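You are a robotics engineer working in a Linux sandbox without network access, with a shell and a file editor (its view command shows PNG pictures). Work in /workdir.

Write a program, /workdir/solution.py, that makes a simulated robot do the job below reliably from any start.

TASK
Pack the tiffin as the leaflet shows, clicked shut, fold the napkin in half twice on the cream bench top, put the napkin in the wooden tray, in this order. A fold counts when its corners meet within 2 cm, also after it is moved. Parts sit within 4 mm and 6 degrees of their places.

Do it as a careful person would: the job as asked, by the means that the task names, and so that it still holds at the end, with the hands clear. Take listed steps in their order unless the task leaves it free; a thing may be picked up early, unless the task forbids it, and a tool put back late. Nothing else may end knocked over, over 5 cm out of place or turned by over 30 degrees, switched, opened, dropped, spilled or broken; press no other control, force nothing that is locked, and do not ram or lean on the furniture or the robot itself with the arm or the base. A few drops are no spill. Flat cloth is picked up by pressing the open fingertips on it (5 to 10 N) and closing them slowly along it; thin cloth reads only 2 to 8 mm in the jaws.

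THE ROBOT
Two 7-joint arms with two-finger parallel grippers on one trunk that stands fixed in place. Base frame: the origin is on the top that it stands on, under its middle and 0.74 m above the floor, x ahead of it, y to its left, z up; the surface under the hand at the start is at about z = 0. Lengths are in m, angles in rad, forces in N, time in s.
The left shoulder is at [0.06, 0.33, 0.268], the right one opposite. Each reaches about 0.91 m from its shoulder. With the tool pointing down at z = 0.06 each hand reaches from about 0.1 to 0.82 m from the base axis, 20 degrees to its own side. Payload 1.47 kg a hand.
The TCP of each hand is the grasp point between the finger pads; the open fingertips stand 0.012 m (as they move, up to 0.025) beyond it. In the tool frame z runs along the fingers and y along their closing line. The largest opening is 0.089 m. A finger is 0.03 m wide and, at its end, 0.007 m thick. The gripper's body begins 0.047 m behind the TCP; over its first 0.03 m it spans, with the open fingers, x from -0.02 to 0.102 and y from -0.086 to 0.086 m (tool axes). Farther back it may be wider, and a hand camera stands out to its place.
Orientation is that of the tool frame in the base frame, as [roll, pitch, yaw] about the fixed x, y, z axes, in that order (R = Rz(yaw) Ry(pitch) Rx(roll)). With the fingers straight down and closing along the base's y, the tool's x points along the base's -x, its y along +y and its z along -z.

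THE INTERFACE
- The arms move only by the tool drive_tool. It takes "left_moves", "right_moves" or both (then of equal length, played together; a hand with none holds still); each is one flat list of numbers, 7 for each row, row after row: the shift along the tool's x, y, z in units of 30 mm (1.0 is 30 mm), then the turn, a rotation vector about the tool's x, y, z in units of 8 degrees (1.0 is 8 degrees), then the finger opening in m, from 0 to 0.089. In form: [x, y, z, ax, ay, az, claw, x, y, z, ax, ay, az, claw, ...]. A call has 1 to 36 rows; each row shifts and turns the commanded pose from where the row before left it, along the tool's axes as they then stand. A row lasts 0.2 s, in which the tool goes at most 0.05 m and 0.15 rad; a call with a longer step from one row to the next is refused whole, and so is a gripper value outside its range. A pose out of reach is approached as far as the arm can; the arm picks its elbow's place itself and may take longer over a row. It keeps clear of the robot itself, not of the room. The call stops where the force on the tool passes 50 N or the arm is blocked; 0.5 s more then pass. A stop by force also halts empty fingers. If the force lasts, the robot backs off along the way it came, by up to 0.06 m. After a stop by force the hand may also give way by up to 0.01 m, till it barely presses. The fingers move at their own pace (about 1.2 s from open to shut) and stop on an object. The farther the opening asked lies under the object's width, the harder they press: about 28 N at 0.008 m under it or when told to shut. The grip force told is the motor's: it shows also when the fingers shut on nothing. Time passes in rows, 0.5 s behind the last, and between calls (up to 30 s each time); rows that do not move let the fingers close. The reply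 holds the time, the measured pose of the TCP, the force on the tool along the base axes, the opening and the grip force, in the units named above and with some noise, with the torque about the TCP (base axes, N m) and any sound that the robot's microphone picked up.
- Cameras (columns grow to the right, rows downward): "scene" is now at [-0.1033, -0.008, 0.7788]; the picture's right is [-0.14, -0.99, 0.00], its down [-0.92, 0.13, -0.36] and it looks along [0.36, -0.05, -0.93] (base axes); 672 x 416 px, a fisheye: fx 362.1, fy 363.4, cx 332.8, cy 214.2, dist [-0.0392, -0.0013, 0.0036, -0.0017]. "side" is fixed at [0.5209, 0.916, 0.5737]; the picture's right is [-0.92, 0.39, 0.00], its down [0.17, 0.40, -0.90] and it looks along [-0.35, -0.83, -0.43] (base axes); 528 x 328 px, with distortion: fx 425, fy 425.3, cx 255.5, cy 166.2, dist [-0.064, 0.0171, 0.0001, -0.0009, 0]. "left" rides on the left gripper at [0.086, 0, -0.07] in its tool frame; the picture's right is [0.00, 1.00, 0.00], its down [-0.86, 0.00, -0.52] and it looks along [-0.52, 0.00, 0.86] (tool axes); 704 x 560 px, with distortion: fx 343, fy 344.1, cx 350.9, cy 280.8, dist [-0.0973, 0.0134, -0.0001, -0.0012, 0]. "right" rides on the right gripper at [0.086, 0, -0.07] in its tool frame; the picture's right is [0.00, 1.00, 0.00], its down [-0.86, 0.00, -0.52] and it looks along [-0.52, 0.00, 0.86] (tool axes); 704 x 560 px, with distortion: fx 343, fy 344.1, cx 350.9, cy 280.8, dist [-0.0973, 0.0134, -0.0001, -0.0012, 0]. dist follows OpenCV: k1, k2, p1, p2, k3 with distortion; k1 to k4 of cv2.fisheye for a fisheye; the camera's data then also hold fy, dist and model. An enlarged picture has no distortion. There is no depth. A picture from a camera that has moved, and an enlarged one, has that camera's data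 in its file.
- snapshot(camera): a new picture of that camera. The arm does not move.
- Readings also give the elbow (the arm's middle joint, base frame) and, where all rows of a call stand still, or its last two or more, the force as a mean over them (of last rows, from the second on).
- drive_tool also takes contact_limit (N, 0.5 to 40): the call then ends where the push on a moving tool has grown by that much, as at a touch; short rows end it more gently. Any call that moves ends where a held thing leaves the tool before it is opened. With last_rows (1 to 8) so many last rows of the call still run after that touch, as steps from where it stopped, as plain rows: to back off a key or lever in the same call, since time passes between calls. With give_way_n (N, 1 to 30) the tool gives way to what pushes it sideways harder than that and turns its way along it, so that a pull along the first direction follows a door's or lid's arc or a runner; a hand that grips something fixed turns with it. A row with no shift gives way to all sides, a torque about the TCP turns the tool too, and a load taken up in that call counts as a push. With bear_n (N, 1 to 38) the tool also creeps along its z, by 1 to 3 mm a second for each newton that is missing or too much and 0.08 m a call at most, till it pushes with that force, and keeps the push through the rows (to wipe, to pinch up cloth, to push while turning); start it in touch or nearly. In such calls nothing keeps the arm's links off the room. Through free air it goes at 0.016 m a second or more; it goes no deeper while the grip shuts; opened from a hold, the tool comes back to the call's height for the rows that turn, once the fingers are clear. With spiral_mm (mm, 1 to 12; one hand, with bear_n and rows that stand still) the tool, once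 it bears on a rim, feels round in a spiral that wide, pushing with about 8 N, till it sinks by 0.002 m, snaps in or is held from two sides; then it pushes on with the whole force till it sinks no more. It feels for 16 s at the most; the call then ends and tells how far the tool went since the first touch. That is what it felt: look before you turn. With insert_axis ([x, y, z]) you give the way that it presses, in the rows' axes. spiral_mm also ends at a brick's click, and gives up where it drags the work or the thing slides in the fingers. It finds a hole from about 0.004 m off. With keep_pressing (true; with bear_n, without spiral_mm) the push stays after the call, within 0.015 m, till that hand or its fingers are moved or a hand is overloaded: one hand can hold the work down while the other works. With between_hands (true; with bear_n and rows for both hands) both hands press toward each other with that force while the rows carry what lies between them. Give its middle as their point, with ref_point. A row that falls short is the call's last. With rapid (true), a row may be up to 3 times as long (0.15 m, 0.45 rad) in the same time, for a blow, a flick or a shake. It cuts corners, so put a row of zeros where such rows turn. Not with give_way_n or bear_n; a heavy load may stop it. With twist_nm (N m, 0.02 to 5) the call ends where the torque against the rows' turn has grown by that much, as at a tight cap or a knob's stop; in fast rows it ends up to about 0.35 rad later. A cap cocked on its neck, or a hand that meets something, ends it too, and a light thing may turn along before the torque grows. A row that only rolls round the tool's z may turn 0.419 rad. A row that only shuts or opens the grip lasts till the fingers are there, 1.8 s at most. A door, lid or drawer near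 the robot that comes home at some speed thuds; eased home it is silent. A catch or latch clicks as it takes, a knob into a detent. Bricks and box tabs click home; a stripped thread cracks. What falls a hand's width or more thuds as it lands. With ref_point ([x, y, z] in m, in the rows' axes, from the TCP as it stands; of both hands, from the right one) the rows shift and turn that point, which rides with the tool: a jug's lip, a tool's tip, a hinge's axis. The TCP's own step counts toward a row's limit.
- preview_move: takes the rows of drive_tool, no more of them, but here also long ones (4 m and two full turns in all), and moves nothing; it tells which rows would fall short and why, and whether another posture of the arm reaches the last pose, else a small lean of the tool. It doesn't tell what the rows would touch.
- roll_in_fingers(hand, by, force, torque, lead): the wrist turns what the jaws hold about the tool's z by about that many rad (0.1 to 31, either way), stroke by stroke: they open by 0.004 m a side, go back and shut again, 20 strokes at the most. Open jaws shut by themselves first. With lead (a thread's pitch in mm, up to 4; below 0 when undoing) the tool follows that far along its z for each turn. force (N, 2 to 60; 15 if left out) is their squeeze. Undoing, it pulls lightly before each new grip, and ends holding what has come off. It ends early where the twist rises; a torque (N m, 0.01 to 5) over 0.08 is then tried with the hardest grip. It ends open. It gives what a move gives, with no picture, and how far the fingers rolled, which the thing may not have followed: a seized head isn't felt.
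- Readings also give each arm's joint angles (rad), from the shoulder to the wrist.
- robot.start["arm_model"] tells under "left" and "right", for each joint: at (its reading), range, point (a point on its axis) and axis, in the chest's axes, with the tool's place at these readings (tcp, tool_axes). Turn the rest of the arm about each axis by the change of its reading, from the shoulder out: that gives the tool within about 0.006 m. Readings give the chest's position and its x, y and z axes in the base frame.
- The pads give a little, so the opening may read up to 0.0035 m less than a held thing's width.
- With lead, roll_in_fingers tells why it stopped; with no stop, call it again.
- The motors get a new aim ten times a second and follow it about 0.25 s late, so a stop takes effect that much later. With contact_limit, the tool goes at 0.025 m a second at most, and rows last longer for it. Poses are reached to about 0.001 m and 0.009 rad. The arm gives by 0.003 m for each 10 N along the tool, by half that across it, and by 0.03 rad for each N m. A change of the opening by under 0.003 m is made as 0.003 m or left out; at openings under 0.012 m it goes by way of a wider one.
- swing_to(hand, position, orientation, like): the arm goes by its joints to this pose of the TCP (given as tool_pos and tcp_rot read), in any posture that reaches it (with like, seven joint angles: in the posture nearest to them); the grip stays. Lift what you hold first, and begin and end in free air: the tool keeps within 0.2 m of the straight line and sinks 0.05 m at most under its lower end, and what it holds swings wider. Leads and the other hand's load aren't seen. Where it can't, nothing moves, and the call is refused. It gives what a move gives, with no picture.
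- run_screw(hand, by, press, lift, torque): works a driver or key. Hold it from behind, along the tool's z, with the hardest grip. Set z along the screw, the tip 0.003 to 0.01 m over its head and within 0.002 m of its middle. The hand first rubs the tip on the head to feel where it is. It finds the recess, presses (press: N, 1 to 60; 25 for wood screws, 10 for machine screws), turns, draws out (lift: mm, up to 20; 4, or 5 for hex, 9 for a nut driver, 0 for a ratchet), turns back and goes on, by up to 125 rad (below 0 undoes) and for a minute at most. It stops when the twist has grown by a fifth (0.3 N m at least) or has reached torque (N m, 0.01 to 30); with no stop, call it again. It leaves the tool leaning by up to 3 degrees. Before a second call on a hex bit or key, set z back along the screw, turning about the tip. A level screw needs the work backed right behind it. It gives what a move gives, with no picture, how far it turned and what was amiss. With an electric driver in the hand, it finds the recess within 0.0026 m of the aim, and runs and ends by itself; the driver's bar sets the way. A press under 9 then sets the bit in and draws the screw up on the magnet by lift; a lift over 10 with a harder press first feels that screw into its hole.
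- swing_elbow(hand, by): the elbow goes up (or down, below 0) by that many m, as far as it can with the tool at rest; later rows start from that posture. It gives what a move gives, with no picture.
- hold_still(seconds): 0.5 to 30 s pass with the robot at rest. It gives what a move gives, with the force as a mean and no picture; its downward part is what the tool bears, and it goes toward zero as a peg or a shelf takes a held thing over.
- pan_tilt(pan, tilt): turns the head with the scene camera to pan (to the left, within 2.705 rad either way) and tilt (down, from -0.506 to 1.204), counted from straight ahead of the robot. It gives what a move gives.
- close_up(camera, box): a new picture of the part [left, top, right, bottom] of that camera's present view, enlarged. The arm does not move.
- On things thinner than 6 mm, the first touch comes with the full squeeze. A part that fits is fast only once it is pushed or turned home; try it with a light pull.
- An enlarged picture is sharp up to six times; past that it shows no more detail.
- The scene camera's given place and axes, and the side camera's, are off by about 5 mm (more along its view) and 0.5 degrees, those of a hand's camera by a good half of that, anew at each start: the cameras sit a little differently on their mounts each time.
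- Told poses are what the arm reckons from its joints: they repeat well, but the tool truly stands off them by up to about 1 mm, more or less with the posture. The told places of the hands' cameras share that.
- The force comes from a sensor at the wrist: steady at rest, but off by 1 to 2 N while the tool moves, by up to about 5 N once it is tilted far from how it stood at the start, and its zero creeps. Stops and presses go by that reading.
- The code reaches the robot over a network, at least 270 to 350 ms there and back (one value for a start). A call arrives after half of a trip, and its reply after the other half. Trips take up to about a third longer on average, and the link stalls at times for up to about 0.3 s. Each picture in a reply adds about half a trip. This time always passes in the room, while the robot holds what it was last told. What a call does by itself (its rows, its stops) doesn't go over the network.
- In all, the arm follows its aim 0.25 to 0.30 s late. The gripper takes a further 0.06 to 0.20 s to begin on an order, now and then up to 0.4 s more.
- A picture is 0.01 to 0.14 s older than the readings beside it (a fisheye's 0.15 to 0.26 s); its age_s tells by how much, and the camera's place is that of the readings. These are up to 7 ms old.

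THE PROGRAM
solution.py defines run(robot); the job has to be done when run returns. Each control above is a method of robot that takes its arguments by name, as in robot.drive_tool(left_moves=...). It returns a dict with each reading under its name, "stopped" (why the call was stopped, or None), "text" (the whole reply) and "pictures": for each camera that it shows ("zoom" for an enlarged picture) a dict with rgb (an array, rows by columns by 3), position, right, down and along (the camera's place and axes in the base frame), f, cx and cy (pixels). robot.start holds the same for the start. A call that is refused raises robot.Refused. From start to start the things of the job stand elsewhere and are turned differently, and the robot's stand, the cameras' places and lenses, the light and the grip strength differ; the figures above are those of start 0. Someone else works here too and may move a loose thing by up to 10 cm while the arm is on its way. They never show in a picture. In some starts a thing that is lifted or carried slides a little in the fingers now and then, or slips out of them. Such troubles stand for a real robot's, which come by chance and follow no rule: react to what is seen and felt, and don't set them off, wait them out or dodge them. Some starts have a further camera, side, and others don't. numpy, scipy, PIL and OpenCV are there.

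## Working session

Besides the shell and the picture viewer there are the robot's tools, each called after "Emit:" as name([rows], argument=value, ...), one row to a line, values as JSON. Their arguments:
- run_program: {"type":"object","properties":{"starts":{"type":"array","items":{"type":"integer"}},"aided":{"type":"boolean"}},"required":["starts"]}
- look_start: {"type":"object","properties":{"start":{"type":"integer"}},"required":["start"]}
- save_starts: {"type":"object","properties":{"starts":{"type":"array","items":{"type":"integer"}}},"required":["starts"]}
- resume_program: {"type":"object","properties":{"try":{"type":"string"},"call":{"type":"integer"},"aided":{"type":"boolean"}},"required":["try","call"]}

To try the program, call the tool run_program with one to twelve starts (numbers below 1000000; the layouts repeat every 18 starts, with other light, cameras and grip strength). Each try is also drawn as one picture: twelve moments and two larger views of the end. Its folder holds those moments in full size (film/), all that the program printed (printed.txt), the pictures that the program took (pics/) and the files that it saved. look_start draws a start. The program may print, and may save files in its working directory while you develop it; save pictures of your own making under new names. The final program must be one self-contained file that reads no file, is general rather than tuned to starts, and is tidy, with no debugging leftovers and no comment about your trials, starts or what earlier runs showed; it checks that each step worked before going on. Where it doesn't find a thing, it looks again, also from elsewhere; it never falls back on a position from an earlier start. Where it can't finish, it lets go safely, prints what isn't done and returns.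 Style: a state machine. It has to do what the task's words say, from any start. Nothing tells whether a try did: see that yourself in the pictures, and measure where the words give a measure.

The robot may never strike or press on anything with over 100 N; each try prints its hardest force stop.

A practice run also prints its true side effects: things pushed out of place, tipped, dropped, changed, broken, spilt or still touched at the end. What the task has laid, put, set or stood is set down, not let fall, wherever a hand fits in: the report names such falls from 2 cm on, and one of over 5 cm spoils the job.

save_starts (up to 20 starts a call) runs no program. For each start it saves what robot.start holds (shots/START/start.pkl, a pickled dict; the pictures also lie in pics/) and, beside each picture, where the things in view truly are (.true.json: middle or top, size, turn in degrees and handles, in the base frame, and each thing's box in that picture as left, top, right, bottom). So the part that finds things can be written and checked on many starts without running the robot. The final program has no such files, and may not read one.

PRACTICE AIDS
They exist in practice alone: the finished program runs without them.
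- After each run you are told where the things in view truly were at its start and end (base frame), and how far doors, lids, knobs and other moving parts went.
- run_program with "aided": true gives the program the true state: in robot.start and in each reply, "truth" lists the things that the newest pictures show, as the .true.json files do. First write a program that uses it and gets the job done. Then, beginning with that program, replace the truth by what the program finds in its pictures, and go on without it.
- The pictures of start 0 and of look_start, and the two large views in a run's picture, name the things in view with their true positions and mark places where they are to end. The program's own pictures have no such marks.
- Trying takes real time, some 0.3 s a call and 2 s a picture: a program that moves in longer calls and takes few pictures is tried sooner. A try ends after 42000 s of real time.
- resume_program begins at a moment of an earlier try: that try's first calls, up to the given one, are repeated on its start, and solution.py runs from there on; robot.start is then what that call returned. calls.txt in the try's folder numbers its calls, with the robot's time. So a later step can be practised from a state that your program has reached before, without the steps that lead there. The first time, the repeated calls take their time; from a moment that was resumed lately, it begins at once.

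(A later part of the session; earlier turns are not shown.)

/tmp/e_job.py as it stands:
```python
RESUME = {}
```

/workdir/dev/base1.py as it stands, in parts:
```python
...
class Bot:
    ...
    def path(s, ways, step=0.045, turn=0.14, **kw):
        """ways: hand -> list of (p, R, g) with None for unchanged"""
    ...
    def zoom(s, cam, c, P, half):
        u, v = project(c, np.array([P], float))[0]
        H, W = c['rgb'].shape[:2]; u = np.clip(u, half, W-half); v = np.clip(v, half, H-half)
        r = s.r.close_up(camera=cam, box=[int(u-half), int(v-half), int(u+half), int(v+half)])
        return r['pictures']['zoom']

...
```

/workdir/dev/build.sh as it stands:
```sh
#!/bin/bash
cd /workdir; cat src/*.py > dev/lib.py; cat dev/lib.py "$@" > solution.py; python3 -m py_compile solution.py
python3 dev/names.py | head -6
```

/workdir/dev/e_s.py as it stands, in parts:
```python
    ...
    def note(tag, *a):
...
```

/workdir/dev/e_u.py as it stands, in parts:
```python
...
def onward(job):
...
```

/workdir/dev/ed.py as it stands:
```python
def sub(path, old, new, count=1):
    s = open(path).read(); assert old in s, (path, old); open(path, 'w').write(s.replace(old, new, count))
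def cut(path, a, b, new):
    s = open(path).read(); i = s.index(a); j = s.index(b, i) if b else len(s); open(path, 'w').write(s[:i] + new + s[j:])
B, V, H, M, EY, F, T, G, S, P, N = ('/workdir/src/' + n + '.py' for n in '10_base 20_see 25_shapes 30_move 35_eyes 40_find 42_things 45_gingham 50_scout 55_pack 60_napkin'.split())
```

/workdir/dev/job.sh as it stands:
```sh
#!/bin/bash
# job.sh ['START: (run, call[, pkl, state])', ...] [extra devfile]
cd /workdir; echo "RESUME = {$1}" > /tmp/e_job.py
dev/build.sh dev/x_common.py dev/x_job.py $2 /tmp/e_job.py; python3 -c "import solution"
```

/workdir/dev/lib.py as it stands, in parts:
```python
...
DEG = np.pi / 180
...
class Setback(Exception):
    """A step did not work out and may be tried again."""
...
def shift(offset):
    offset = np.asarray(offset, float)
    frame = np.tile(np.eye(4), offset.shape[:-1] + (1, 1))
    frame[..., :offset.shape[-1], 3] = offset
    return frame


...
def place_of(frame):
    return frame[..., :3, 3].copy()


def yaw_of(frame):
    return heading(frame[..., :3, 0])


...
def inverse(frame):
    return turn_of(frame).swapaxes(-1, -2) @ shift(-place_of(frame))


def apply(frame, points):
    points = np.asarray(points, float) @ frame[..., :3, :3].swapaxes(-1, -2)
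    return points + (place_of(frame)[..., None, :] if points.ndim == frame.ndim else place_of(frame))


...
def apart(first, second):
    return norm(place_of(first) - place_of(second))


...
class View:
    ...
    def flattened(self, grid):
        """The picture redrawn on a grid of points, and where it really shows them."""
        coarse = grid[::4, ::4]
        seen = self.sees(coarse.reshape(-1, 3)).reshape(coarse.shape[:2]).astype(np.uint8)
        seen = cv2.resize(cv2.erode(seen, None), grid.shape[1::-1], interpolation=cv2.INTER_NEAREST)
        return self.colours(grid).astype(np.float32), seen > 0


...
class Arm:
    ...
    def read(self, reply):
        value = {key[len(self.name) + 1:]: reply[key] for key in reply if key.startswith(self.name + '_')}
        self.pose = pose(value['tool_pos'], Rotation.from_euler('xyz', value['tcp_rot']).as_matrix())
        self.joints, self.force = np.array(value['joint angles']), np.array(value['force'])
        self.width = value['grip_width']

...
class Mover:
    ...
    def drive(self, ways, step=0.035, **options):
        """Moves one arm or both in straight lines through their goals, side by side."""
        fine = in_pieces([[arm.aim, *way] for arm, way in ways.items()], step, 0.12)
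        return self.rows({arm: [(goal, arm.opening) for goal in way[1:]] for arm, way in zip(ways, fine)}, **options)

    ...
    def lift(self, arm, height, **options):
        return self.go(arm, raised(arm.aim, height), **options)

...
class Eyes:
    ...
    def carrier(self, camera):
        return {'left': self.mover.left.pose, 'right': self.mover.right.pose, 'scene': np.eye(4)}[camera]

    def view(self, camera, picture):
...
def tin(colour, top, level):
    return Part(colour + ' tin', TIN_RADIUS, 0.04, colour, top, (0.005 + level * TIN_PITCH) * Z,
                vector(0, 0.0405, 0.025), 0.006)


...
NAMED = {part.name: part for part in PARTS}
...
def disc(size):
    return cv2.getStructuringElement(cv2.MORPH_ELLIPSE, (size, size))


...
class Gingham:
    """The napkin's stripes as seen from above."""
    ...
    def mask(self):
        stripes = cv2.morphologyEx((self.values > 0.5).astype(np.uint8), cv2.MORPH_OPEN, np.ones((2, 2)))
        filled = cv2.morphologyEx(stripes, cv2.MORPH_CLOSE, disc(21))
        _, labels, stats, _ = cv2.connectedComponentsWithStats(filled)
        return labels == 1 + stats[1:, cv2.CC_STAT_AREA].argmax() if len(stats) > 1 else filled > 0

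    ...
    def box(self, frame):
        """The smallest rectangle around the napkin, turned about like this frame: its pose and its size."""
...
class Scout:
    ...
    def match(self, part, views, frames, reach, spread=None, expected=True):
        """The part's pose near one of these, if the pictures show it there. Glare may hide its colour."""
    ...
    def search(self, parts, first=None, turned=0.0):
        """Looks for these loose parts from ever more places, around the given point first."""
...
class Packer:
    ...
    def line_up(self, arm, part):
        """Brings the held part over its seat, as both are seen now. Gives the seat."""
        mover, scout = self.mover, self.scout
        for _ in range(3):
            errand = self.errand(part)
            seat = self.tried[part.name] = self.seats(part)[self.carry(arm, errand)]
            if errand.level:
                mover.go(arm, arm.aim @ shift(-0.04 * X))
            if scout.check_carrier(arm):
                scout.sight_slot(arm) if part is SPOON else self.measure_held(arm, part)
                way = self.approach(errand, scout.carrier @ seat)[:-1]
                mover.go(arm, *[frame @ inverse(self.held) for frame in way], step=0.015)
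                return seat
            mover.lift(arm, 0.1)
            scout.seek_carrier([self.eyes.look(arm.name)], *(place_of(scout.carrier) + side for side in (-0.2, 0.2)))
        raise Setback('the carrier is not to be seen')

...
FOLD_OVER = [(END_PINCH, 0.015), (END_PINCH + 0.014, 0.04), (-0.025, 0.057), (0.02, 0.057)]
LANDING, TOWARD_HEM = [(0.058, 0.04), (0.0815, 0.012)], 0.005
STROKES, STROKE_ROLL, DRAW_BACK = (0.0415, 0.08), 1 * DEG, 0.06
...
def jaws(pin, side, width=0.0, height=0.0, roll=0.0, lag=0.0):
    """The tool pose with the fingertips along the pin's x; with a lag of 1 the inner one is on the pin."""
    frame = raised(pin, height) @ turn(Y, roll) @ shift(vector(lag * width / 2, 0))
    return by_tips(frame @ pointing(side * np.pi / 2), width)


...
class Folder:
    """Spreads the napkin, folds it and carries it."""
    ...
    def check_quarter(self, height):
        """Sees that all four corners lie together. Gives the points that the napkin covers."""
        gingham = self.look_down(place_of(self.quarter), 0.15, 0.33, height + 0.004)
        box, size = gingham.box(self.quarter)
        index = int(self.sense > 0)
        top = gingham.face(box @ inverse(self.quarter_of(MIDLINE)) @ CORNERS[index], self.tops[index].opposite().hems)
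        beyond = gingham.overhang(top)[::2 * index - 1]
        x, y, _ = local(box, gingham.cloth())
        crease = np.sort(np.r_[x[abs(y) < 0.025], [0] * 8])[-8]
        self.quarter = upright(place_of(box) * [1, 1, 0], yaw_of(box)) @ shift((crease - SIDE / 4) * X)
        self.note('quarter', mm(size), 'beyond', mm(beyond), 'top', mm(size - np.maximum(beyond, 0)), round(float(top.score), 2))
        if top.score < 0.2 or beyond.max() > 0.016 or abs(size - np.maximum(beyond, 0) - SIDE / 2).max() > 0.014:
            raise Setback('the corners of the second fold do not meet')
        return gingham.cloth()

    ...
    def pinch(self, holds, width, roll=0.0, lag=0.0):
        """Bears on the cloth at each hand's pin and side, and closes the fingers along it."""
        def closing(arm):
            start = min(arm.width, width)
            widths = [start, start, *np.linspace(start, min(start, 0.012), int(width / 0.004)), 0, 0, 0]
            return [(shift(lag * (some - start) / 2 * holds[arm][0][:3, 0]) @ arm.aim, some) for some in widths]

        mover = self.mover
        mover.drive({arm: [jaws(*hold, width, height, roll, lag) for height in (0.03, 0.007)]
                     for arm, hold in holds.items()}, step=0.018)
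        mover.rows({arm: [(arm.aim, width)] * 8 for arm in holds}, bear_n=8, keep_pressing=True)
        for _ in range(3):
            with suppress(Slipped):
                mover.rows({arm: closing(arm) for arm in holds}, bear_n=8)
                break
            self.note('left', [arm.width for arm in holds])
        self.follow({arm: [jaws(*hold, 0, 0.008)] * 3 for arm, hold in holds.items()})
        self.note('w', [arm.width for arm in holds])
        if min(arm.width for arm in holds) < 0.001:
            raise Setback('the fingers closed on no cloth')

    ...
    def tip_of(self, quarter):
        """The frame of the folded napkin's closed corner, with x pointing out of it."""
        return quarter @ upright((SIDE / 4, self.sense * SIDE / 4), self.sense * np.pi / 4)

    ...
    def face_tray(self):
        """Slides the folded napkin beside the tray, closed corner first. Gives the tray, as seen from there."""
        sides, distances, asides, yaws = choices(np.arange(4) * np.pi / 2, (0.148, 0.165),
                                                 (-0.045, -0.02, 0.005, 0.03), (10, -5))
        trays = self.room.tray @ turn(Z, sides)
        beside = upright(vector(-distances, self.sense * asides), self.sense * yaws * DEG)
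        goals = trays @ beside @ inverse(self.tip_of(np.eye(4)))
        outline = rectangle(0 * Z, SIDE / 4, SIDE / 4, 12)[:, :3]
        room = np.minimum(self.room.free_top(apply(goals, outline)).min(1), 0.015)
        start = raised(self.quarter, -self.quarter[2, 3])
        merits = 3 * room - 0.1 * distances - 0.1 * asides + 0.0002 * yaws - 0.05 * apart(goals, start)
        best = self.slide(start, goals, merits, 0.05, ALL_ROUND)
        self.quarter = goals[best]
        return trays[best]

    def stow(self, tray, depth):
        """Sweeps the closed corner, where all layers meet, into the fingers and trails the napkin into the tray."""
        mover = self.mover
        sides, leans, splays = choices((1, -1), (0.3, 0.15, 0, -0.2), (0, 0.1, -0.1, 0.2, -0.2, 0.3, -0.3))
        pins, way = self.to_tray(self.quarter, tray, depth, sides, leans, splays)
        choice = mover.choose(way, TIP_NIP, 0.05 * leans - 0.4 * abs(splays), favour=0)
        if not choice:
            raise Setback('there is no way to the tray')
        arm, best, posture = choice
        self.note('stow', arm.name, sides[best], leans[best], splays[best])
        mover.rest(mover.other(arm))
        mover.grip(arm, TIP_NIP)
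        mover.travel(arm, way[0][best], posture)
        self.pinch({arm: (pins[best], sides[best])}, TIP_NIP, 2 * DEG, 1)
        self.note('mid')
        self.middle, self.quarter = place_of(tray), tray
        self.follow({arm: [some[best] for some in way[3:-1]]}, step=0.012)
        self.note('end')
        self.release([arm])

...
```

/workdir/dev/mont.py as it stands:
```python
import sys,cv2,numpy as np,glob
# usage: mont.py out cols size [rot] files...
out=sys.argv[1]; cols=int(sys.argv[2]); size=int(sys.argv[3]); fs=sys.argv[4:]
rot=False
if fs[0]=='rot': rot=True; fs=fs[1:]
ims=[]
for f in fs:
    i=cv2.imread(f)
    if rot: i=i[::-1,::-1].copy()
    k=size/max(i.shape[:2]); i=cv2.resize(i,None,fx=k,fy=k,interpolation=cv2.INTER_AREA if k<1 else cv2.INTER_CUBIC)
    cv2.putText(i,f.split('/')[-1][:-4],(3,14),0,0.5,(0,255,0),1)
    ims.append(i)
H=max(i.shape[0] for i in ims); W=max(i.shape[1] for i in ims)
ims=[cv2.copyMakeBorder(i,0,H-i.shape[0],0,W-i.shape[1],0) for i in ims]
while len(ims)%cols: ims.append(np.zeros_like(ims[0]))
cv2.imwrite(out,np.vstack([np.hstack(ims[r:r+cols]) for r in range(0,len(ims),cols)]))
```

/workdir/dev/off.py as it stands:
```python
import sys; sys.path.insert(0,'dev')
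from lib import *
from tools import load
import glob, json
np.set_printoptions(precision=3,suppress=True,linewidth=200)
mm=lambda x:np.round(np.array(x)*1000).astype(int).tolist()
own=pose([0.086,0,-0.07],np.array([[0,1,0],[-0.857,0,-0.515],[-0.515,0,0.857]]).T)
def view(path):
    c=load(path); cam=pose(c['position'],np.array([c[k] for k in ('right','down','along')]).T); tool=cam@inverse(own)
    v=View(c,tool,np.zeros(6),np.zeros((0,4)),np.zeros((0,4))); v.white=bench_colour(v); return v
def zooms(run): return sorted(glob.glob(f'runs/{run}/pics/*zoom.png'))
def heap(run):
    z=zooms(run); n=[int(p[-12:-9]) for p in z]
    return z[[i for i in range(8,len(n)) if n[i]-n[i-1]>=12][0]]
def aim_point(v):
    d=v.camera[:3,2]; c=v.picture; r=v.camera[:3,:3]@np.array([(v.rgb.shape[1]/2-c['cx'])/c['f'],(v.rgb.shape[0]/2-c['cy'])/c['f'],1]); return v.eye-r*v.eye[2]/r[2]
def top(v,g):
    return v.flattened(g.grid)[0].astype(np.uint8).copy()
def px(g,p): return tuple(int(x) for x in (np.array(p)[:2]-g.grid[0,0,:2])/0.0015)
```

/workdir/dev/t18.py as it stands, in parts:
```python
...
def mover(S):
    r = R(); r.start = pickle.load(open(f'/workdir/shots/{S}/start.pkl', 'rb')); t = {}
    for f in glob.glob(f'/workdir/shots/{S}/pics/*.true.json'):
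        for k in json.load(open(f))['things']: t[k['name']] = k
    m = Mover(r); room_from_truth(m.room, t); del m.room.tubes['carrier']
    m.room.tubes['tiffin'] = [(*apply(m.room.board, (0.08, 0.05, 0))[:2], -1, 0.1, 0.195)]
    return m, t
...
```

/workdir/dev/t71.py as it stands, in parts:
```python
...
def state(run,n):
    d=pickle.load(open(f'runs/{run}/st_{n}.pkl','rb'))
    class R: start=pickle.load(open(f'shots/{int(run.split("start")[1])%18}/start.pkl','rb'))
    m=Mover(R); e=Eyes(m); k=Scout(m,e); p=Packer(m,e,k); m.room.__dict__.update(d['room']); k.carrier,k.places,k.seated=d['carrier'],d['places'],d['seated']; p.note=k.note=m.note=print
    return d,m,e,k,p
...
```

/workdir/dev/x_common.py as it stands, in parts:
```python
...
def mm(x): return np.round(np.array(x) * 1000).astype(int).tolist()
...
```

```bash
cd /workdir; dev/job.sh; cat > dev/t77.py <<'EOF'
import sys; sys.path.insert(0,'dev')
from t71 import *
for n in (481,495,497,517,519,542):
    d,m,e,k,p=state('127_start64',n); F=d['folder']; t=m.room.tray
    f=Folder(m,e); f.__dict__.update(F); f.note=print
    q=F['quarter']; tip=f.tip_of(q)
    print(n,d['state'],'tray',mm(place_of(t)),round(yaw_of(t)/DEG),'quarter',mm(place_of(q)),round(yaw_of(q)/DEG),'tip',mm(place_of(tip)),round(yaw_of(tip)/DEG),'tip in tray',mm(apply(inverse(t),place_of(tip))), 'hit',mm(apply(inverse(t),[.272,-.286,0])))
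EOF
python3 dev/t77.py; sed -n '508,518p' runs/127_start64/calls.txt; z(){ ls runs/$1/pics/*zoom.png | sed -n "$2p"; }; python3 dev/mont.py v/m1.png 4 400 $(z 127_start64 106) $(z 127_start64 107) $(z 127_start64 110) $(z 127_start64 113)
```

```text
481 stow tray [311, -442, -1] 6 quarter [282, -185, 0] 3 tip [353, -106, 0] 48 tip in tray [76, 329, 0] hit [-23, 159, 1]
495 check_second_fold tray [311, -430, -1] 6 quarter [240, -196, 0] -117 tip [273, -296, 0] -72 tip in tray [-22, 137, 1] hit [-22, 148, 1]
497 stow tray [311, -430, -1] 6 quarter [240, -195, 0] -117 tip [273, -296, 0] -72 tip in tray [-22, 138, 1] hit [-22, 148, 1]
517 check_second_fold tray [311, -430, -2] 6 quarter [240, -195, 0] -117 tip [273, -295, 0] -72 tip in tray [-24, 138, 2] hit [-24, 147, 2]
519 stow tray [311, -430, -2] 6 quarter [240, -194, 0] -117 tip [273, -295, 0] -72 tip in tray [-24, 138, 2] hit [-24, 147, 2]
542 check_tray tray [312, -432, -2] 6 quarter [312, -432, -2] -84 tip [395, -498, -1] -39 tip in tray [75, -75, 0] hit [-24, 149, 2]
508 1080.4 s swing_to
509 1083.8 s swing_to
510 1084.1 s close_up
511 1086.7 s drive_tool
512 1088.7 s swing_to
513 1091.0 s drive_tool
514 1092.4 s drive_tool
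515 1094.3 s drive_tool
516 1095.5 s drive_tool
517 1097.2 s drive_tool
518 1098.9 s swing_to
```

View /workdir/v/m1.png

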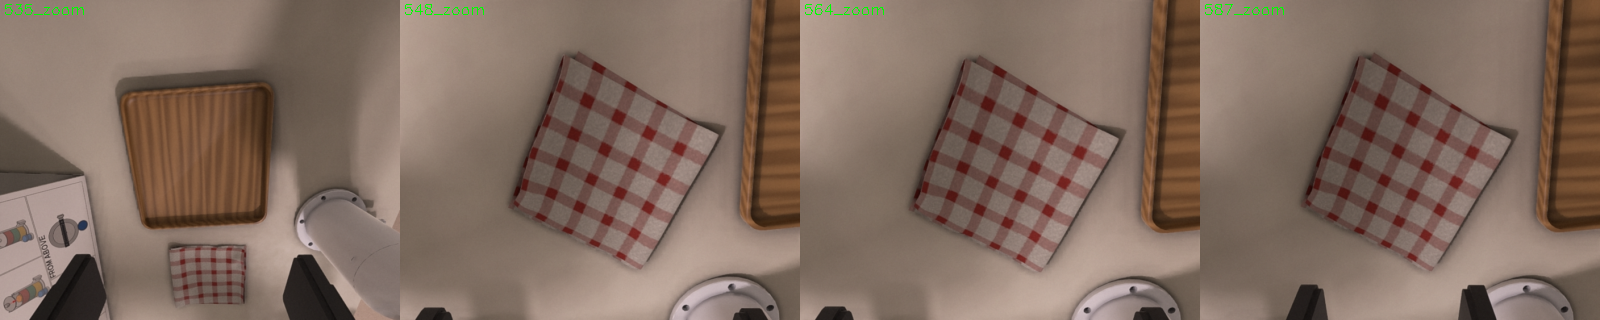

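```bash
cd /workdir; cat > dev/t78.py <<'EOF'
import sys; sys.path.insert(0,'dev')
from t71 import *
import glob
ims=[]
for run in ('127_start64','127_start68','127_start80','127_start88','127_start78','127_start73'):
    t=open(f'runs/{run}/log.txt').read(); import re
    n=int(re.search(r'check_tray call (\d+)',t)[1]); d,m,e,k,p=state(run,n)
    calls=[int(l.split()[0]) for l in open(f'runs/{run}/calls.txt') if 'close_up' in l]; zs=sorted(glob.glob(f'runs/{run}/pics/*zoom.png'))
    i=next(i for i,c in enumerate(calls) if c>n)
    for z in zs[i:i+2][-1:]:
        v=view(z); v.white=d['whites']['right']; g=Gingham(v,place_of(m.room.tray),0.15,0.009); im,_=v.flattened(g.grid)
        o=np.dstack([g.values*255,g.mask()*120,g.mask()*120]).astype(np.uint8)
        ims.append(np.vstack([im.astype(np.uint8),o])[:400,:200]); print(run,z[-12:],mm(g.box(m.room.tray)[1]))
cv2.imwrite('v/m1.png',cv2.resize(np.hstack(ims),None,fx=1.4,fy=1.4)[...,::-1])
EOF
python3 dev/t78.py
```

```text
127_start64 607_zoom.png [157, 183]
127_start68 616_zoom.png [152, 157]
127_start80 610_zoom.png [156, 166]
127_start88 604_zoom.png [168, 158]
127_start78 568_zoom.png [155, 153]
127_start73 548_zoom.png [152, 155]
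```

View /workdir/v/m1.png

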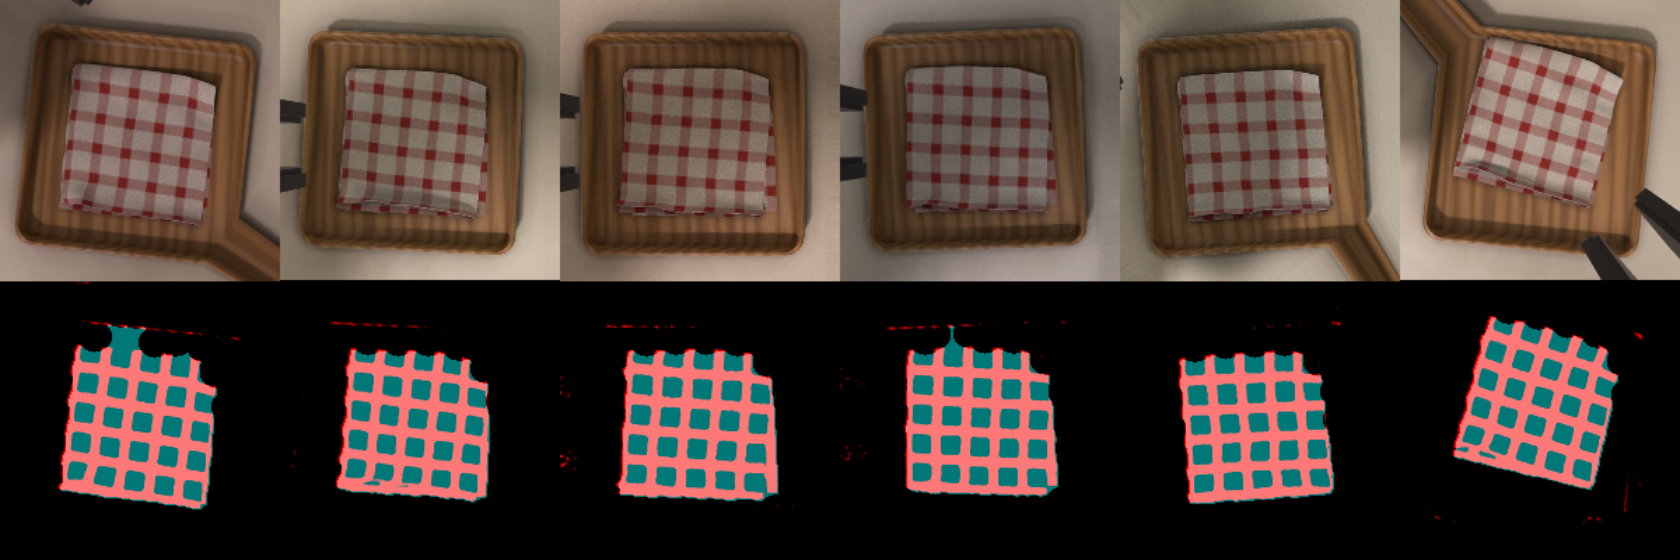

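```bash
cd /workdir; cat > /tmp/ed5.py <<'EOF'
from ed import *
sub(G, """        stripes = cv2.morphologyEx((self.values > 0.5).astype(np.uint8), cv2.MORPH_OPEN, np.ones((2, 2)))
        filled = cv2.morphologyEx(stripes, cv2.MORPH_CLOSE, disc(21))
""", """        stripes, broad = (cv2.morphologyEx((self.values > 0.5).astype(np.uint8), cv2.MORPH_OPEN, np.ones((size, size)))
                          for size in (2, 4))
        filled = cv2.morphologyEx(stripes & cv2.dilate(broad, disc(15)), cv2.MORPH_CLOSE, disc(21))
""")
sub(N, "[(0.058, 0.04), (0.0815, 0.012)], 0.005", "[(0.058, 0.04), (0.0815, 0.012)], 0.001")
sub(N, "(0.148, 0.165),", "(0.162, 0.177),")
sub(N, "0.05 * leans - 0.4 * abs(splays), favour=0)", "0.05 * leans - 0.4 * abs(splays), clearance=0.004, favour=0)")
sub(N, """        mover.drive({arm: [jaws(*hold, width, height, roll, lag) for height in (0.03, 0.007)]
                     for arm, hold in holds.items()}, step=0.018)
""", """        above, low = ({arm: [jaws(*hold, width, height, roll, lag)] for arm, hold in holds.items()}
                      for height in (0.034, 0.007))
        mover.drive(above, step=0.018)
        if mover.drive(low, step=0.005, contact_limit=10) and any(apart(arm.pose, *low[arm]) > 0.008 for arm in holds):
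            raise Setback('the fingers met something on the way to the napkin')
""")
sub(N, "        mover.lift(arm, 0.1)\n        return which[best]", "        self.note('slid to', mm(place_of(arm.pose - onward[-1])), np.round(arm.force, 1), mm(place_of(goals[which[best]])))\n        mover.lift(arm, 0.1)\n        return which[best]")
sub(N, "self.note('quarter', mm(size), 'beyond', mm(beyond), 'top', mm(size - np.maximum(beyond, 0)), round(float(top.score), 2))", "self.note('quarter', mm(size), 'beyond', mm(beyond), 'top', mm(size - np.maximum(beyond, 0)), round(float(top.score), 2), mm(place_of(self.quarter)[:2]))")
EOF
PYTHONPATH=dev python3 /tmp/ed5.py; dev/job.sh; python3 dev/t78.py; sed -n '/PACKED salt lid/,$p' runs/127_start83/log.txt | cut -c1-170 | head -48;  echo; sed -n '/PACKED salt lid/,/PACKED pickle lid/p' runs/127_start88/log.txt | cut -c1-170 | tail -14
```

```text
127_start64 607_zoom.png [157, 158]
127_start68 616_zoom.png [152, 157]
127_start80 610_zoom.png [157, 165]
127_start88 604_zoom.png [155, 158]
127_start78 568_zoom.png [155, 153]
127_start73 548_zoom.png [152, 155]
458 PACKED salt lid
458 STATE pack call 216
458 plan left 30 [ 0.6 -0.3  0.1  2.7  2.9 -0.7 -1.7]
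468 confirm pickle lid [1, 0, -1] (0.75, 1.0)
470 confirm pickle lid [1, 0, -1] (0.75, 1.0)
477 grip 0.0415 [0.  0.3 0.1] [ 0.1 -0.6  0.9]
478 carry True True
478 skim 45 [0, 0, 0, 20, 50, 80, 90, 90, 103, 133, 133]
484 check ([1, 0], 0.6) 0.51
484 held [ 0.7 -0.3 -0.1] [-0.1  0.1 -0. ] 0.85
488 held [-0.2  0.3 -0.2] [0.4 0.  0. ] 0.83
488 confirm pickle pot [1, -1, -1] (0.65, 1.0) [  0.   -0.7 -16. ]
491 hover [ 0.1 -0.2 14.4]
494 touch [ 0.3 -0.5  0.3] [ 0.  -0.3  1.5] heard: snap
504 top [-0.1 -0.9  1.4]
506 push 6 [ 0.1 -0.3  3.1] [ 0.  -0.1 -0.1] 
507 push 13 [-0.3 -0.7  8.2] [ 0.   0.4 -0.8] 
508 push 20 [ 0.9 -1.4 12.7] [-0.6  0.5 -1.9] heard: snap
513 check ([1, 0], 0.2) 0.56
513 confirm red tin None (0.76, 1.0)
513 confirm pickle lid [1, 0, 0] (0.76, 1.0)
513 SETBACK pack the pickle pot is not to be seen in the red tin
520 STATE pack call 254
527 carrier 0.61
532 carrier 0.62
532 check ([1, 0], 0.4) 0.55
532 seat pickle lid [1, 0, 1] (0.83, 1.0) ([0, 0, 0], 0) true [2, 6, 6] 0
532 SETBACK pack the pickle lid clicked, but is not seen in its place
532 STATE pack call 262
544 carrier 0.21
544 SETBACK pack the carrier is not to be seen
544 STATE pack call 264
548 carrier 0.26
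548 SETBACK pack the carrier is not to be seen
548 STATE pack call 266
553 carrier 0.21
553 SETBACK pack the carrier is not to be seen
553 STATE pack call 268
557 carrier 0.23
557 SETBACK pack the carrier is not to be seen
557 STATE pack call 270
562 carrier 0.28
562 SETBACK pack the carrier is not to be seen

466 push 6 [ 1.  -0.7  4.5] [-0.2  0.1 -0.3] 
467 push 13 [ 0.4 -0.5  9.2] [-0.6 -0.2 -0.6] 
468 push 20 [-1.6 -1.4 13.7] [-1.2  0.5 -1.7] 
470 push 27 [-0.1 -0.2 22.1] [-0.9  0.1 -2.5] heard: snap
474 check ([1, -1], 0.1) 0.63
474 confirm red tin None (0.64, 1.0)
474 confirm pickle lid [1, 0, 1] (0.64, 1.0)
474 SETBACK pack the pickle pot is not to be seen in the red tin
481 STATE pack call 254
486 carrier 0.69
491 carrier 0.69
491 check ([0, 0], 0.2) 0.58
491 seat pickle lid [1, 0, 1] (0.74, 1.0) ([1, 0, 0], 0) true [1, 2, 6] 0
491 PACKED pickle lid
```

```bash
cd /workdir; grep -n "def colour_share" -A12 src/*.py | cut -c1-170; cat > dev/t79.py <<'EOF'
import sys; sys.path.insert(0,'dev')
from t71 import *
import glob,re
out=[]
for s in (83,88,80,78,74,73,72,68,67,64,63,58):
    run=f'127_start{s}'; t=open(f'runs/{run}/log.txt').read()
    n=int(re.search(r'PACKED salt lid\n\d+ STATE pack call (\d+)',t)[1]); d,m,e,k,p=state(run,n)
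    calls=[(int(l.split()[0]),float(l.split()[1])) for l in open(f'runs/{run}/calls.txt') if 'close_up' in l]; zs=sorted(glob.glob(f'runs/{run}/pics/*zoom.png'))
    for T in [int(x) for x in re.findall(r'\n(\d+) confirm red tin.*\n\d+ confirm pickle lid',t)][:1]:
        i=max(i for i,(c,tt) in enumerate(calls) if tt<T+0.6)
        v=view(zs[i]); v.white=d['whites']['left']; v.mount=d['mounts']['left']
        red=NAMED['red tin']; home=k.carrier@shift(red.seat); fr=k.match(red,[v],[home],0.008)
        print(s,zs[i][-12:],k.last,None if fr is None else mm(place_of(fr-home)),'seated red',mm(place_of(k.seated['red tin'])),'pot',mm(place_of(k.seated['pickle pot'])), re.findall(r'astray (\[.*\])',t), re.findall(r'seat (?:red tin|pickle pot|pickle lid).*true (\[.*\])',t)); out.append(zs[i])
print(*out[:4])
EOF
python3 dev/t79.py; python3 dev/mont.py v/m1.png 4 400 $(python3 dev/t79.py | tail -1)
```

```text
src/40_find.py:26:def colour_share(views, frame, patches):
src/40_find.py-27-    """The share of a thing's patches, given in its own frame for each eye, that shows the right colour."""
src/40_find.py-28-    shares = []
src/40_find.py-29-    for view in views:
src/40_find.py-30-        for points, colour in patches(apply(inverse(frame), view.eye)):
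src/40_find.py-31-            points = apply(frame, points)
src/40_find.py-32-            hits = has_colour(view.colours(points), view.white, colour)[view.sees(points)]
src/40_find.py-33-            shares += [min(1.0, 1.4 * hits.mean())] if len(hits) else []
src/40_find.py-34-    return np.mean(shares or 0.0)
src/40_find.py-35-
src/40_find.py-36-
src/40_find.py-37-def distinct(points):
src/40_find.py-38-    return [point for i, point in enumerate(points) if all(norm(point - other) > 0.008 for other in points[:i])]
83 286_zoom.png (0.63, 0.0) None seated red [0, 2, 76] pot [2, 6, 80] [] ['[0, 5, 20]', '[2, 6, 13]', '[2, 6, 6]']
88 288_zoom.png (0.39, 0.07) None seated red [0, 0, 77] pot [1, 2, 80] [] ['[1, 0, 20]', '[1, 2, 13]', '[1, 2, 6]']
80 317_zoom.png (0.48, 0.13) None seated red [-1, -1, 77] pot [-2, 0, 81] ['[-0.2  0.8 -0. ]'] ['[-1, -2, 20]', '[0, -2, 20]', '[-1, -1, 13]', '[1, -1, 6]']
78 267_zoom.png (0.52, 0.33) [7, -1, 0] seated red [-1, -1, 76] pot [-2, -1, 80] ['[-1.2 -0.6 -0. ]'] ['[-1, -1, 20]', '[-2, -1, 13]', '[-1, -1, 6]']
74 284_zoom.png (0.61, 0.72) [0, 1, 0] seated red [1, 0, 76] pot [2, -1, 80] ['[ 0.   1.9 -0. ]', '[-0.4 -0.1 -0. ]'] ['[1, 0, 20]', '[2, -2, 13]', '[2, 0, 6]']
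73 251_zoom.png (0.37, 0.13) None seated red [0, 1, 76] pot [0, 1, 80] ['[-1.6 -0.  -0. ]', '[-0.9 -0.2 -0. ]'] ['[1, 1, 20]', '[0, 2, 13]', '[0, 2, 6]']
72 309_zoom.png (0.62, 0.5) [-3, -1, 0] seated red [0, 0, 77] pot [2, 1, 80] ['[-2.4  0.8 -0. ]', '[-0.5  0.1 -0. ]'] ['[2, 1, 20]', '[2, 1, 13]', '[1, 0, 6]']
68 316_zoom.png (0.7, 0.67) [4, 3, 0] seated red [-1, 1, 77] pot [-2, 0, 81] ['[-0.8 -0.9 -0. ]'] ['[0, 1, 20]', '[-1, 1, 13]', '[-1, 1, 6]']
67 272_zoom.png (0.32, 0.73) None seated red [1, 1, 76] pot [2, -1, 81] ['[-0.6  2.3 -0. ]', '[-0.4  0.5 -0. ]'] ['[2, 0, 20]', '[3, -1, 13]', '[2, 0, 6]']
64 278_zoom.png (0.57, 0.57) [1, -2, 0] seated red [0, 0, 77] pot [1, 1, 80] ['[-0.8 -0.7 -0. ]'] ['[0, 0, 20]', '[1, 1, 13]', '[1, 2, 6]']
63 304_zoom.png (0.66, 0.5) [1, 4, 0] seated red [0, 1, 77] pot [2, 2, 81] ['[ 1.1 -7.9 -0. ]', '[ 1.  -2.1 -0. ]', '[ 0.1 -0.  -0. ]'] ['[1, 1, 20]', '[3, 1, 13]', '[0, 2, 6]']
58 290_zoom.png (0.58, 0.57) [1, 0, 0] seated red [0, 0, 77] pot [2, -2, 80] ['[-3.2  0.3 -0. ]', '[-0.5 -0.4 -0. ]'] ['[0, -1, 20]', '[2, -2, 13]', '[1, -1, 6]']
runs/127_start83/pics/286_zoom.png runs/127_start88/pics/288_zoom.png runs/127_start80/pics/317_zoom.png runs/127_start78/pics/267_zoom.png
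```

View /workdir/v/m1.png

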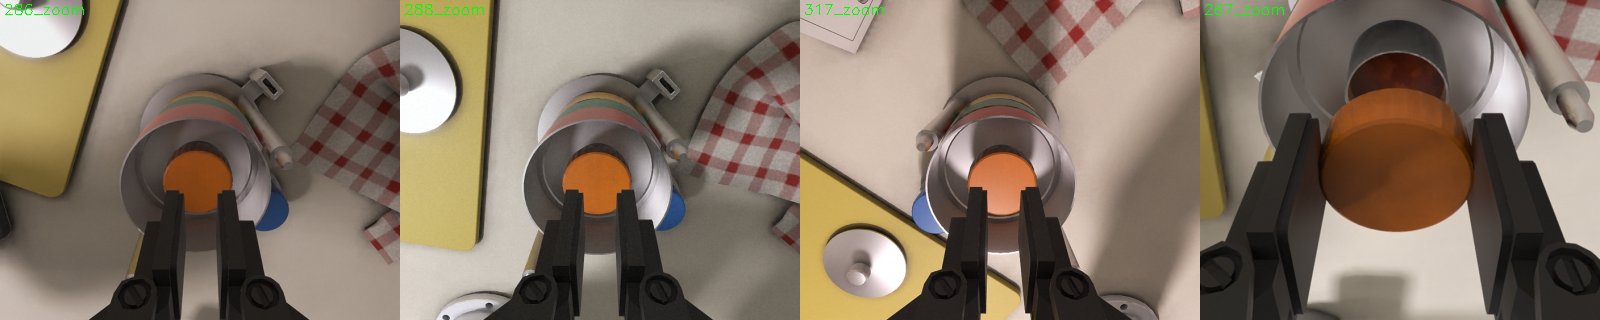

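```bash
cd /workdir; sed -n '/STATE pack call/,/PACKED red tin/p' runs/127_start83/log.txt | grep -E "check|held|hover|touch|borne|seat|PACKED" | head -24 | cut -c1-150; echo; for f in runs/12[67]_start*/log.txt; do echo -n "$(echo $f | cut -c6-16) "; grep -E "seat (yellow|green|red) tin|seat cover|seat salt lid|seat handle" $f | grep -v None | sed -E 's/.*seat (...).*true \[(-?[0-9]+), (-?[0-9]+),.*/\1 \2,\3/' | tr '\n' ' '; echo; done
```

```text
162 check ([2, 0], -0.2) 0.77
162 held [ 1.5 -1.4 -0.4] [-1.   0.1  0. ] 0.83
172 hover [-1.4 -1.5 14.1]
179 touch [-0.1  0.1 -0.5] [-0.3 -0.1 -1. ] 
186 check ([1, 0], -0.1) 0.61
186 seat yellow tin [2, -1, 0] (0.75, 0.75) ([2, 1, 0], 2) true [1, 1, 20] 0
186 PACKED yellow tin
208 check ([1, 0], -0.3) 0.78
208 held [ 1.1 -0.  -0. ] [-0.5  0.1 -0. ] 0.78
216 hover [ 0.5  0.9 15. ]
224 touch [-0.3  0.9  0.4] [-0.3 -0.2 -1.3] 
230 check ([1, 0], -0.4) 0.62
230 seat green tin [2, 0, 0] (0.66, 0.5) ([0, 0, 0], 1) true [0, 0, 20] 0
230 PACKED green tin
253 check ([2, 0], -0.2) 0.66
253 held [ 4.1  2.4 -0.6] [ 1.8 -0.5 -0. ] 0.72
260 hover [-0.6  0.5 15.3]
267 touch [-0.4  0.6  3.8] [ 1.1 -0.2  1. ] 
269 borne {} [-0.3  0.6  3.6] [1.8 0.9 3.3] 
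286 borne {'spiral_mm': 3} [1.  2.9 3.2] [-2.2  0.1  6.4] 
303 borne {'spiral_mm': 6} [3.1 6.4 2.5] [-7.7  3.6  8.2] 
310 check ([1, 3], 4.4) 0.41
310 seat red tin [1, 0, -1] (0.83, 1.0) ([1, 2, -1], 1) true [0, 5, 20] 0
310 PACKED red tin

126_start54 yel 1,0 gre 0,0 red 1,1 sal 2,0 cov 0,-1 han 0,0 
126_start57 yel 1,1 gre 1,1 red 1,1 sal 0,1 cov 0,0 han 0,0 
126_start58 
126_start59 yel 2,1 yel -1,1 gre 0,1 red 2,0 sal 1,2 cov 2,0 han 1,0 
126_start61 yel 0,-1 gre -1,0 red -2,-1 sal -1,-1 cov 0,-1 han 0,-1 
126_start63 yel 1,1 gre 0,0 red 1,0 sal 0,157 cov 0,-1 han 0,0 
126_start64 yel 0,0 gre 0,0 red 0,2 sal 0,1 
126_start66 yel 0,0 gre 1,0 red 0,-3 sal -1,-1 cov -1,-1 han 0,0 
126_start67 
126_start68 yel -1,1 gre 2,-1 red 1,0 sal -2,156 
126_start69 yel 0,0 gre 1,-1 red 0,0 sal -1,1 cov 0,0 han 0,0 
126_start71 yel 0,0 gre 0,1 red 0,0 sal 0,0 cov 1,-1 han 0,0 
127_start58 yel 1,-3 gre 1,-1 red 0,-1 sal 0,-1 cov -1,0 han 1,0 
127_start63 yel 2,1 gre 1,1 red 1,1 sal 1,0 cov 0,0 
127_start64 yel 1,1 gre 1,0 red 0,0 sal 1,0 cov 0,0 han 0,0 
127_start67 yel 1,1 gre 2,0 red 2,0 sal 1,0 cov 1,0 han 0,0 
127_start68 yel -1,-2 gre 1,0 red 0,1 sal -1,2 cov 0,-1 han 1,0 
127_start72 yel 1,0 gre 0,1 red 2,1 sal 0,1 cov 0,0 han 0,0 
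127_start73 yel 1,0 gre 0,2 red 1,1 sal 1,0 cov 0,0 han 0,0 
127_start74 yel 1,0 gre 1,0 red 1,0 sal 1,0 cov -1,-1 han 0,-1 
127_start78 yel -1,-1 gre -1,-1 red -1,-1 sal -1,1 cov -1,0 han 0,0 
127_start80 yel 0,-1 gre 0,-1 red -1,-2 red 0,-2 sal 1,-1 cov 1,-2 han 1,0 
127_start83 yel 1,1 gre 0,0 red 0,5 sal 1,-1 
127_start88 yel 0,1 gre 1,0 red 1,0 sal 1,0 cov 1,0 han 0,0 
```

```bash
cd /workdir; sed -n 95,278p src/20_see.py; sed -n 1,25p src/40_find.py
```

```text
def find_circles(view, low, high, height, radii, count):
    """Likely middles of level, concentric circles."""
    pitch = 0.00125
    grid = level_grid(low, high, height, pitch)
    image, seen = view.flattened(grid)
    field = edge_field(cv2.GaussianBlur(np.log(image + 20), (0, 0), 1.0), view.grain) * seen[..., None]
    reach = int(max(radii) / pitch) + 3
    y, x = np.mgrid[-reach:reach + 1, -reach:reach + 1] * pitch
    band = sum(np.exp(-0.5 * ((np.hypot(x, y) - radius) / pitch) ** 2) for radius in radii)
    twice = 2 * np.arctan2(y, x)
    scores = sum(cv2.filter2D(field[..., i], -1, band * wave(twice) / band.sum(), borderType=cv2.BORDER_CONSTANT)
                 for i, wave in enumerate((np.cos, np.sin)))
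    return [grid[peak] for peak in peaks(scores, count, 6)]


def find_pattern(values, grid, pattern, reach, yaws, count=1):
    """Poses on the grid at which the values look most like pattern(x, y), with their scores."""
    pitch = grid[0, 1, 0] - grid[0, 0, 0]
    y, x = np.mgrid[-int(reach / pitch):int(reach / pitch) + 1, -int(reach / pitch):int(reach / pitch) + 1] * pitch
    scores = []
    for yaw in yaws:
        kernel = pattern(x * np.cos(yaw) + y * np.sin(yaw), y * np.cos(yaw) - x * np.sin(yaw)).astype(np.float32)
        kernel /= np.where(kernel > 0, kernel[kernel > 0].sum(), 1e-9 - kernel[kernel < 0].sum())
        scores.append(cv2.filter2D(values.astype(np.float32), -1, kernel, borderType=cv2.BORDER_CONSTANT))
    best, which = np.max(scores, 0), np.argmax(scores, 0)
    return [(best[peak], upright(grid[peak], yaws[which[peak]])) for peak in peaks(best, count, 5)]


# Outlines are rows of a point, the line's direction there and a weight. A shape
# is a function that gives the outline as seen from an eye, in the thing's own frame.

def lines(points, directions, weights=1.0):
    points = np.asarray(points, float)
    return np.c_[points, unit(np.broadcast_to(directions, points.shape)), np.broadcast_to(weights, len(points))]


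def circle(radius, centre, weight=1.0):
    count = int(np.clip(radius / 0.0005, 10, 64))
    outward = towards(np.arange(count) * 2 * np.pi / count)
    return lines(centre + radius * outward, np.cross(Z, outward), weight)


def polygon(corners, count, weight=1.0):
    corners, shares = np.array(corners, float), (np.arange(count)[:, None] + 0.5) / count
    return np.vstack([lines(a + shares * (b - a), b - a, weight) for a, b in zip(corners, np.roll(corners, -1, 0))])


def rectangle(centre, half_x, half_y, count, weight=1.0):
    return polygon(centre + np.array([[1, 1, 0], [-1, 1, 0], [-1, -1, 0], [1, -1, 0]]) * [half_x, half_y, 0],
                   count, weight)


def rod(eye, path, radius):
    along = unit(np.gradient(path, axis=0))
    aside = unit(np.cross(along, eye - path))
    return np.vstack([lines(path + side * radius * aside, along) for side in (1, -1)])


def block(eye, centre, half):
    """The outer contour of a box."""
    faces, found = eye - centre, []
    for a, one, two in product(range(3), (1, -1), (1, -1)):
        b, c = (a + 1) % 3, (a + 2) % 3
        count = max(3, int(half[a] / 0.003))
        points = np.zeros((count, 3))
        points[:, a], points[:, b], points[:, c] = (np.arange(count) + 0.5) / count * 2 - 1, one, two
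        if (one * faces[b] > half[b]) != (two * faces[c] > half[c]):
            found.append(lines(centre + points * half, np.eye(3)[a]))
    return np.vstack(found)


def can(eye, radius, foot, height, bevel=0.0003):
    """An upright cylinder: its top edge, the near half of its bottom edge, and its flanks."""
    top, bottom = circle(radius - bevel, foot + height * Z), circle(radius, foot, 0.6)
    near = ((bottom[:, :2] - foot[:2]) * (eye[:2] - bottom[:, :2])).sum(1) > 0
    away = norm(eye[:2] - foot[:2])
    spread = np.arccos(min(1.0, radius / (away + 1e-9)))
    heights = np.arange(0.004, height - 0.002, 0.005)[:, None] * Z
    flanks = [lines(foot + radius * towards(heading(eye - foot) + side * spread) + heights, Z,
                    np.clip(away / radius - 1.3, 0, 1)) for side in (1, -1)]
    return np.vstack([top, bottom[near], *flanks])


def unscreened(eye, outline, radius, foot, height):
    """The outline without what an upright cylinder hides."""
    start, ray = outline[:, :3] - foot, eye - outline[:, :3]
    limit = (height - start[:, 2]) / np.where(ray[:, 2] > 1e-6, ray[:, 2], 1e-6)
    share = np.clip(-(start[:, :2] * ray[:, :2]).sum(1) / (norm(ray[:, :2]) ** 2 + 1e-12), 0, np.maximum(limit, 0))
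    return outline[(limit < 0) | (norm(start[:, :2] + share[:, None] * ray[:, :2]) > radius)]


@dataclass
class Sighting:
    """A shape at a pose; spread tells how far each of its shifts and turns may be off."""
    shape: object
    pose: np.ndarray
    spread: tuple = (0.005, 0.005, 0.0005, 0.002, 0.002, 0.05)
    held: bool = False

    def outline(self, view):
        """Points in the base frame, the picture's directions across the lines there, and weights."""
        own = self.shape(apply(inverse(self.pose), view.eye))
        points, along = apply(self.pose, own[:, :3]), own[:, 3:6] @ self.pose[:3, :3].T
        keep = view.sees(points, self.held) & (own[:, 6] > 0)
        points, along = points[keep], along[keep]
        across = unit(view.project(points + 1e-4 * along) - view.project(points))[:, ::-1] * [1, -1]
        return points, across, own[keep, 6], own[:, 6].sum()

    def scores(self, views, shifts, slack=0.0):
        """How well the outline lies on edges of the pictures, up to 1, for each shift."""
        total, count = np.zeros(len(shifts)), 1e-9
        for view in views:
            points, across, weights, whole = self.outline(view)
            if len(points):
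                blur = slack * view.scale(points.mean(0))
                edges = cv2.GaussianBlur(view.edges, (0, 0), blur) if blur > 0.5 else view.edges
                twice = np.c_[across[:, 0] ** 2 - across[:, 1] ** 2, 2 * across[:, 0] * across[:, 1]]
                total += (sample(edges, view.project(points + shifts[:, None])) * twice).sum(2) @ weights
                count += weights.sum()
        return total / max(count, 0.5 * whole)

    def fan(self, degrees):
        """Sightings like this one, turned by up to so much either way."""
        return [replace(self, pose=self.pose @ turn(Z, yaw * DEG)) for yaw in range(-degrees, degrees + 1, 2)]

    def score(self, views):
        return self.scores(views, np.zeros((1, 3)))[0]

    def scan(self, views, reach, step=0.0012):
        """Shifts the sighting level, to where its outline fits best."""
        shifts = level_grid((-reach, -reach), (reach + 1e-6, reach + 1e-6), 0, step).reshape(-1, 3)
        scores = self.scores(views, shifts, step / 2)
        self.pose = shift(shifts[scores.argmax()]) @ self.pose
        return scores.max()


def edges_near(view, pixels, across, reach):
    """For each pixel, how far across its line the likeliest edge lies, and how distinct that is."""
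    step = max(0.5, reach / 10)
    offsets = np.arange(-reach - 2 * step, reach + 2.01 * step, step)
    profile = np.mean([sample(view.tones, (pixels + aside * across[:, ::-1] * [1, -1])[:, None]
                              + offsets[:, None] * across[:, None]) for aside in (-2, 0, 2)], axis=0)
    slope = norm(profile[:, 2:] - profile[:, :-2]) / (2 * step)
    before, at, after = slope[:, :-2], slope[:, 1:-1], slope[:, 2:]
    merit = np.minimum(at, 6 * view.grain) * np.exp(-(offsets[2:-2] / reach) ** 2) * (at >= before) * (at > after)
    best = np.arange(len(pixels)), merit.argmax(1)
    fine = 0.5 * (before[best] - after[best]) / (before[best] - 2 * at[best] + after[best] - 1e-9)
    return (offsets[2:-2][best[1]] + step * np.clip(fine, -1, 1),
            np.clip(at[best] / view.grain - 0.4, 0, 1) * (merit[best] > 0))


def fit(views, sightings, reach=0.003, mount=None):
    """Moves the sightings onto the edges of the pictures. Given a mount, that is fitted too and returned."""
    spreads = np.concatenate([sighting.spread for sighting in sightings] + [[0.003] * 3 + [0.005] * 3])
    moved = np.zeros(len(spreads))
    for share in (1, 1, 0.6, 0.6, 0.35, 0.35, 0.2, 0.2, 0.2):
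        for view in views if mount is not None else ():
            view.remount(mount)
        normal, right = np.diag(spreads ** -2.0), -moved / spreads ** 2
        for view, (i, sighting) in product(views, enumerate(sightings)):
            points, across, weights, _ = sighting.outline(view)
            if len(points) < 4:
                continue
            pixels, scale = view.project(points), view.scale(points.mean(0))
            window = max(2.0, share * reach * scale)
            misses, clarity = edges_near(view, pixels, across, window)
            weights = weights * clarity / (1 + (2.5 * misses / window) ** 2) / (0.5 + 0.0005 * scale) ** 2
            pull = np.array([((view.project(points + 1e-5 * axis) - pixels) * across).sum(1) / 1e-5
                             for axis in (X, Y, Z)]).T
            jacobian = np.zeros((len(points), len(spreads)))
            jacobian[:, 6 * i:6 * i + 6] = np.c_[pull, np.cross(points - sighting.pose[:3, 3], pull)]
            if mount is not None:
                axes = view.carrier[:3, :3]
                jacobian[:, -6:] = -np.c_[pull @ axes, np.cross(points - view.eye, pull) @ axes]
            normal += jacobian.T * weights @ jacobian
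            right += jacobian.T @ (weights * misses)
        step = np.linalg.solve(normal, right)
        moved += step
        for sighting, change in zip(sightings, step.reshape(-1, 6)):
            sighting.pose = nudged(sighting.pose, change)
        if mount is not None:
            mount = mount + step[-6:]
    return mount


# ---------------------------------------------------------- finding things

BENCH = vector(0.02, -0.75), vector(0.7, 0.75)
ROUND = np.arange(-180, 180, 15) * DEG


def best_fit(views, guesses, reach, merit=lambda sighting: 0.0, step=0.0012, keep=4):
    """Slides each guess to where it fits, refines the likeliest, and gives the best with its merit."""
    merits = np.array([guess.scan(views, reach, step) + merit(guess) for guess in guesses])
    likely = [guesses[i] for i in np.argsort(-merits)[:keep]]
    for guess in likely:
        fit(views, [guess], 2.5 * step)
    return max(((guess, guess.score(views) + merit(guess)) for guess in likely), key=lambda found: found[1],
               default=(None, 0.0))


def colour_map(view, name, low, high, height, pitch):
    """A grid, and on it 1 where the picture has this colour, 0 where not and 0.4 where it shows nothing."""
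    grid = level_grid(low, high, height, pitch)
    image, seen = view.flattened(grid)
    return np.where(seen, has_colour(image, view.white, name), 0.4), grid
```

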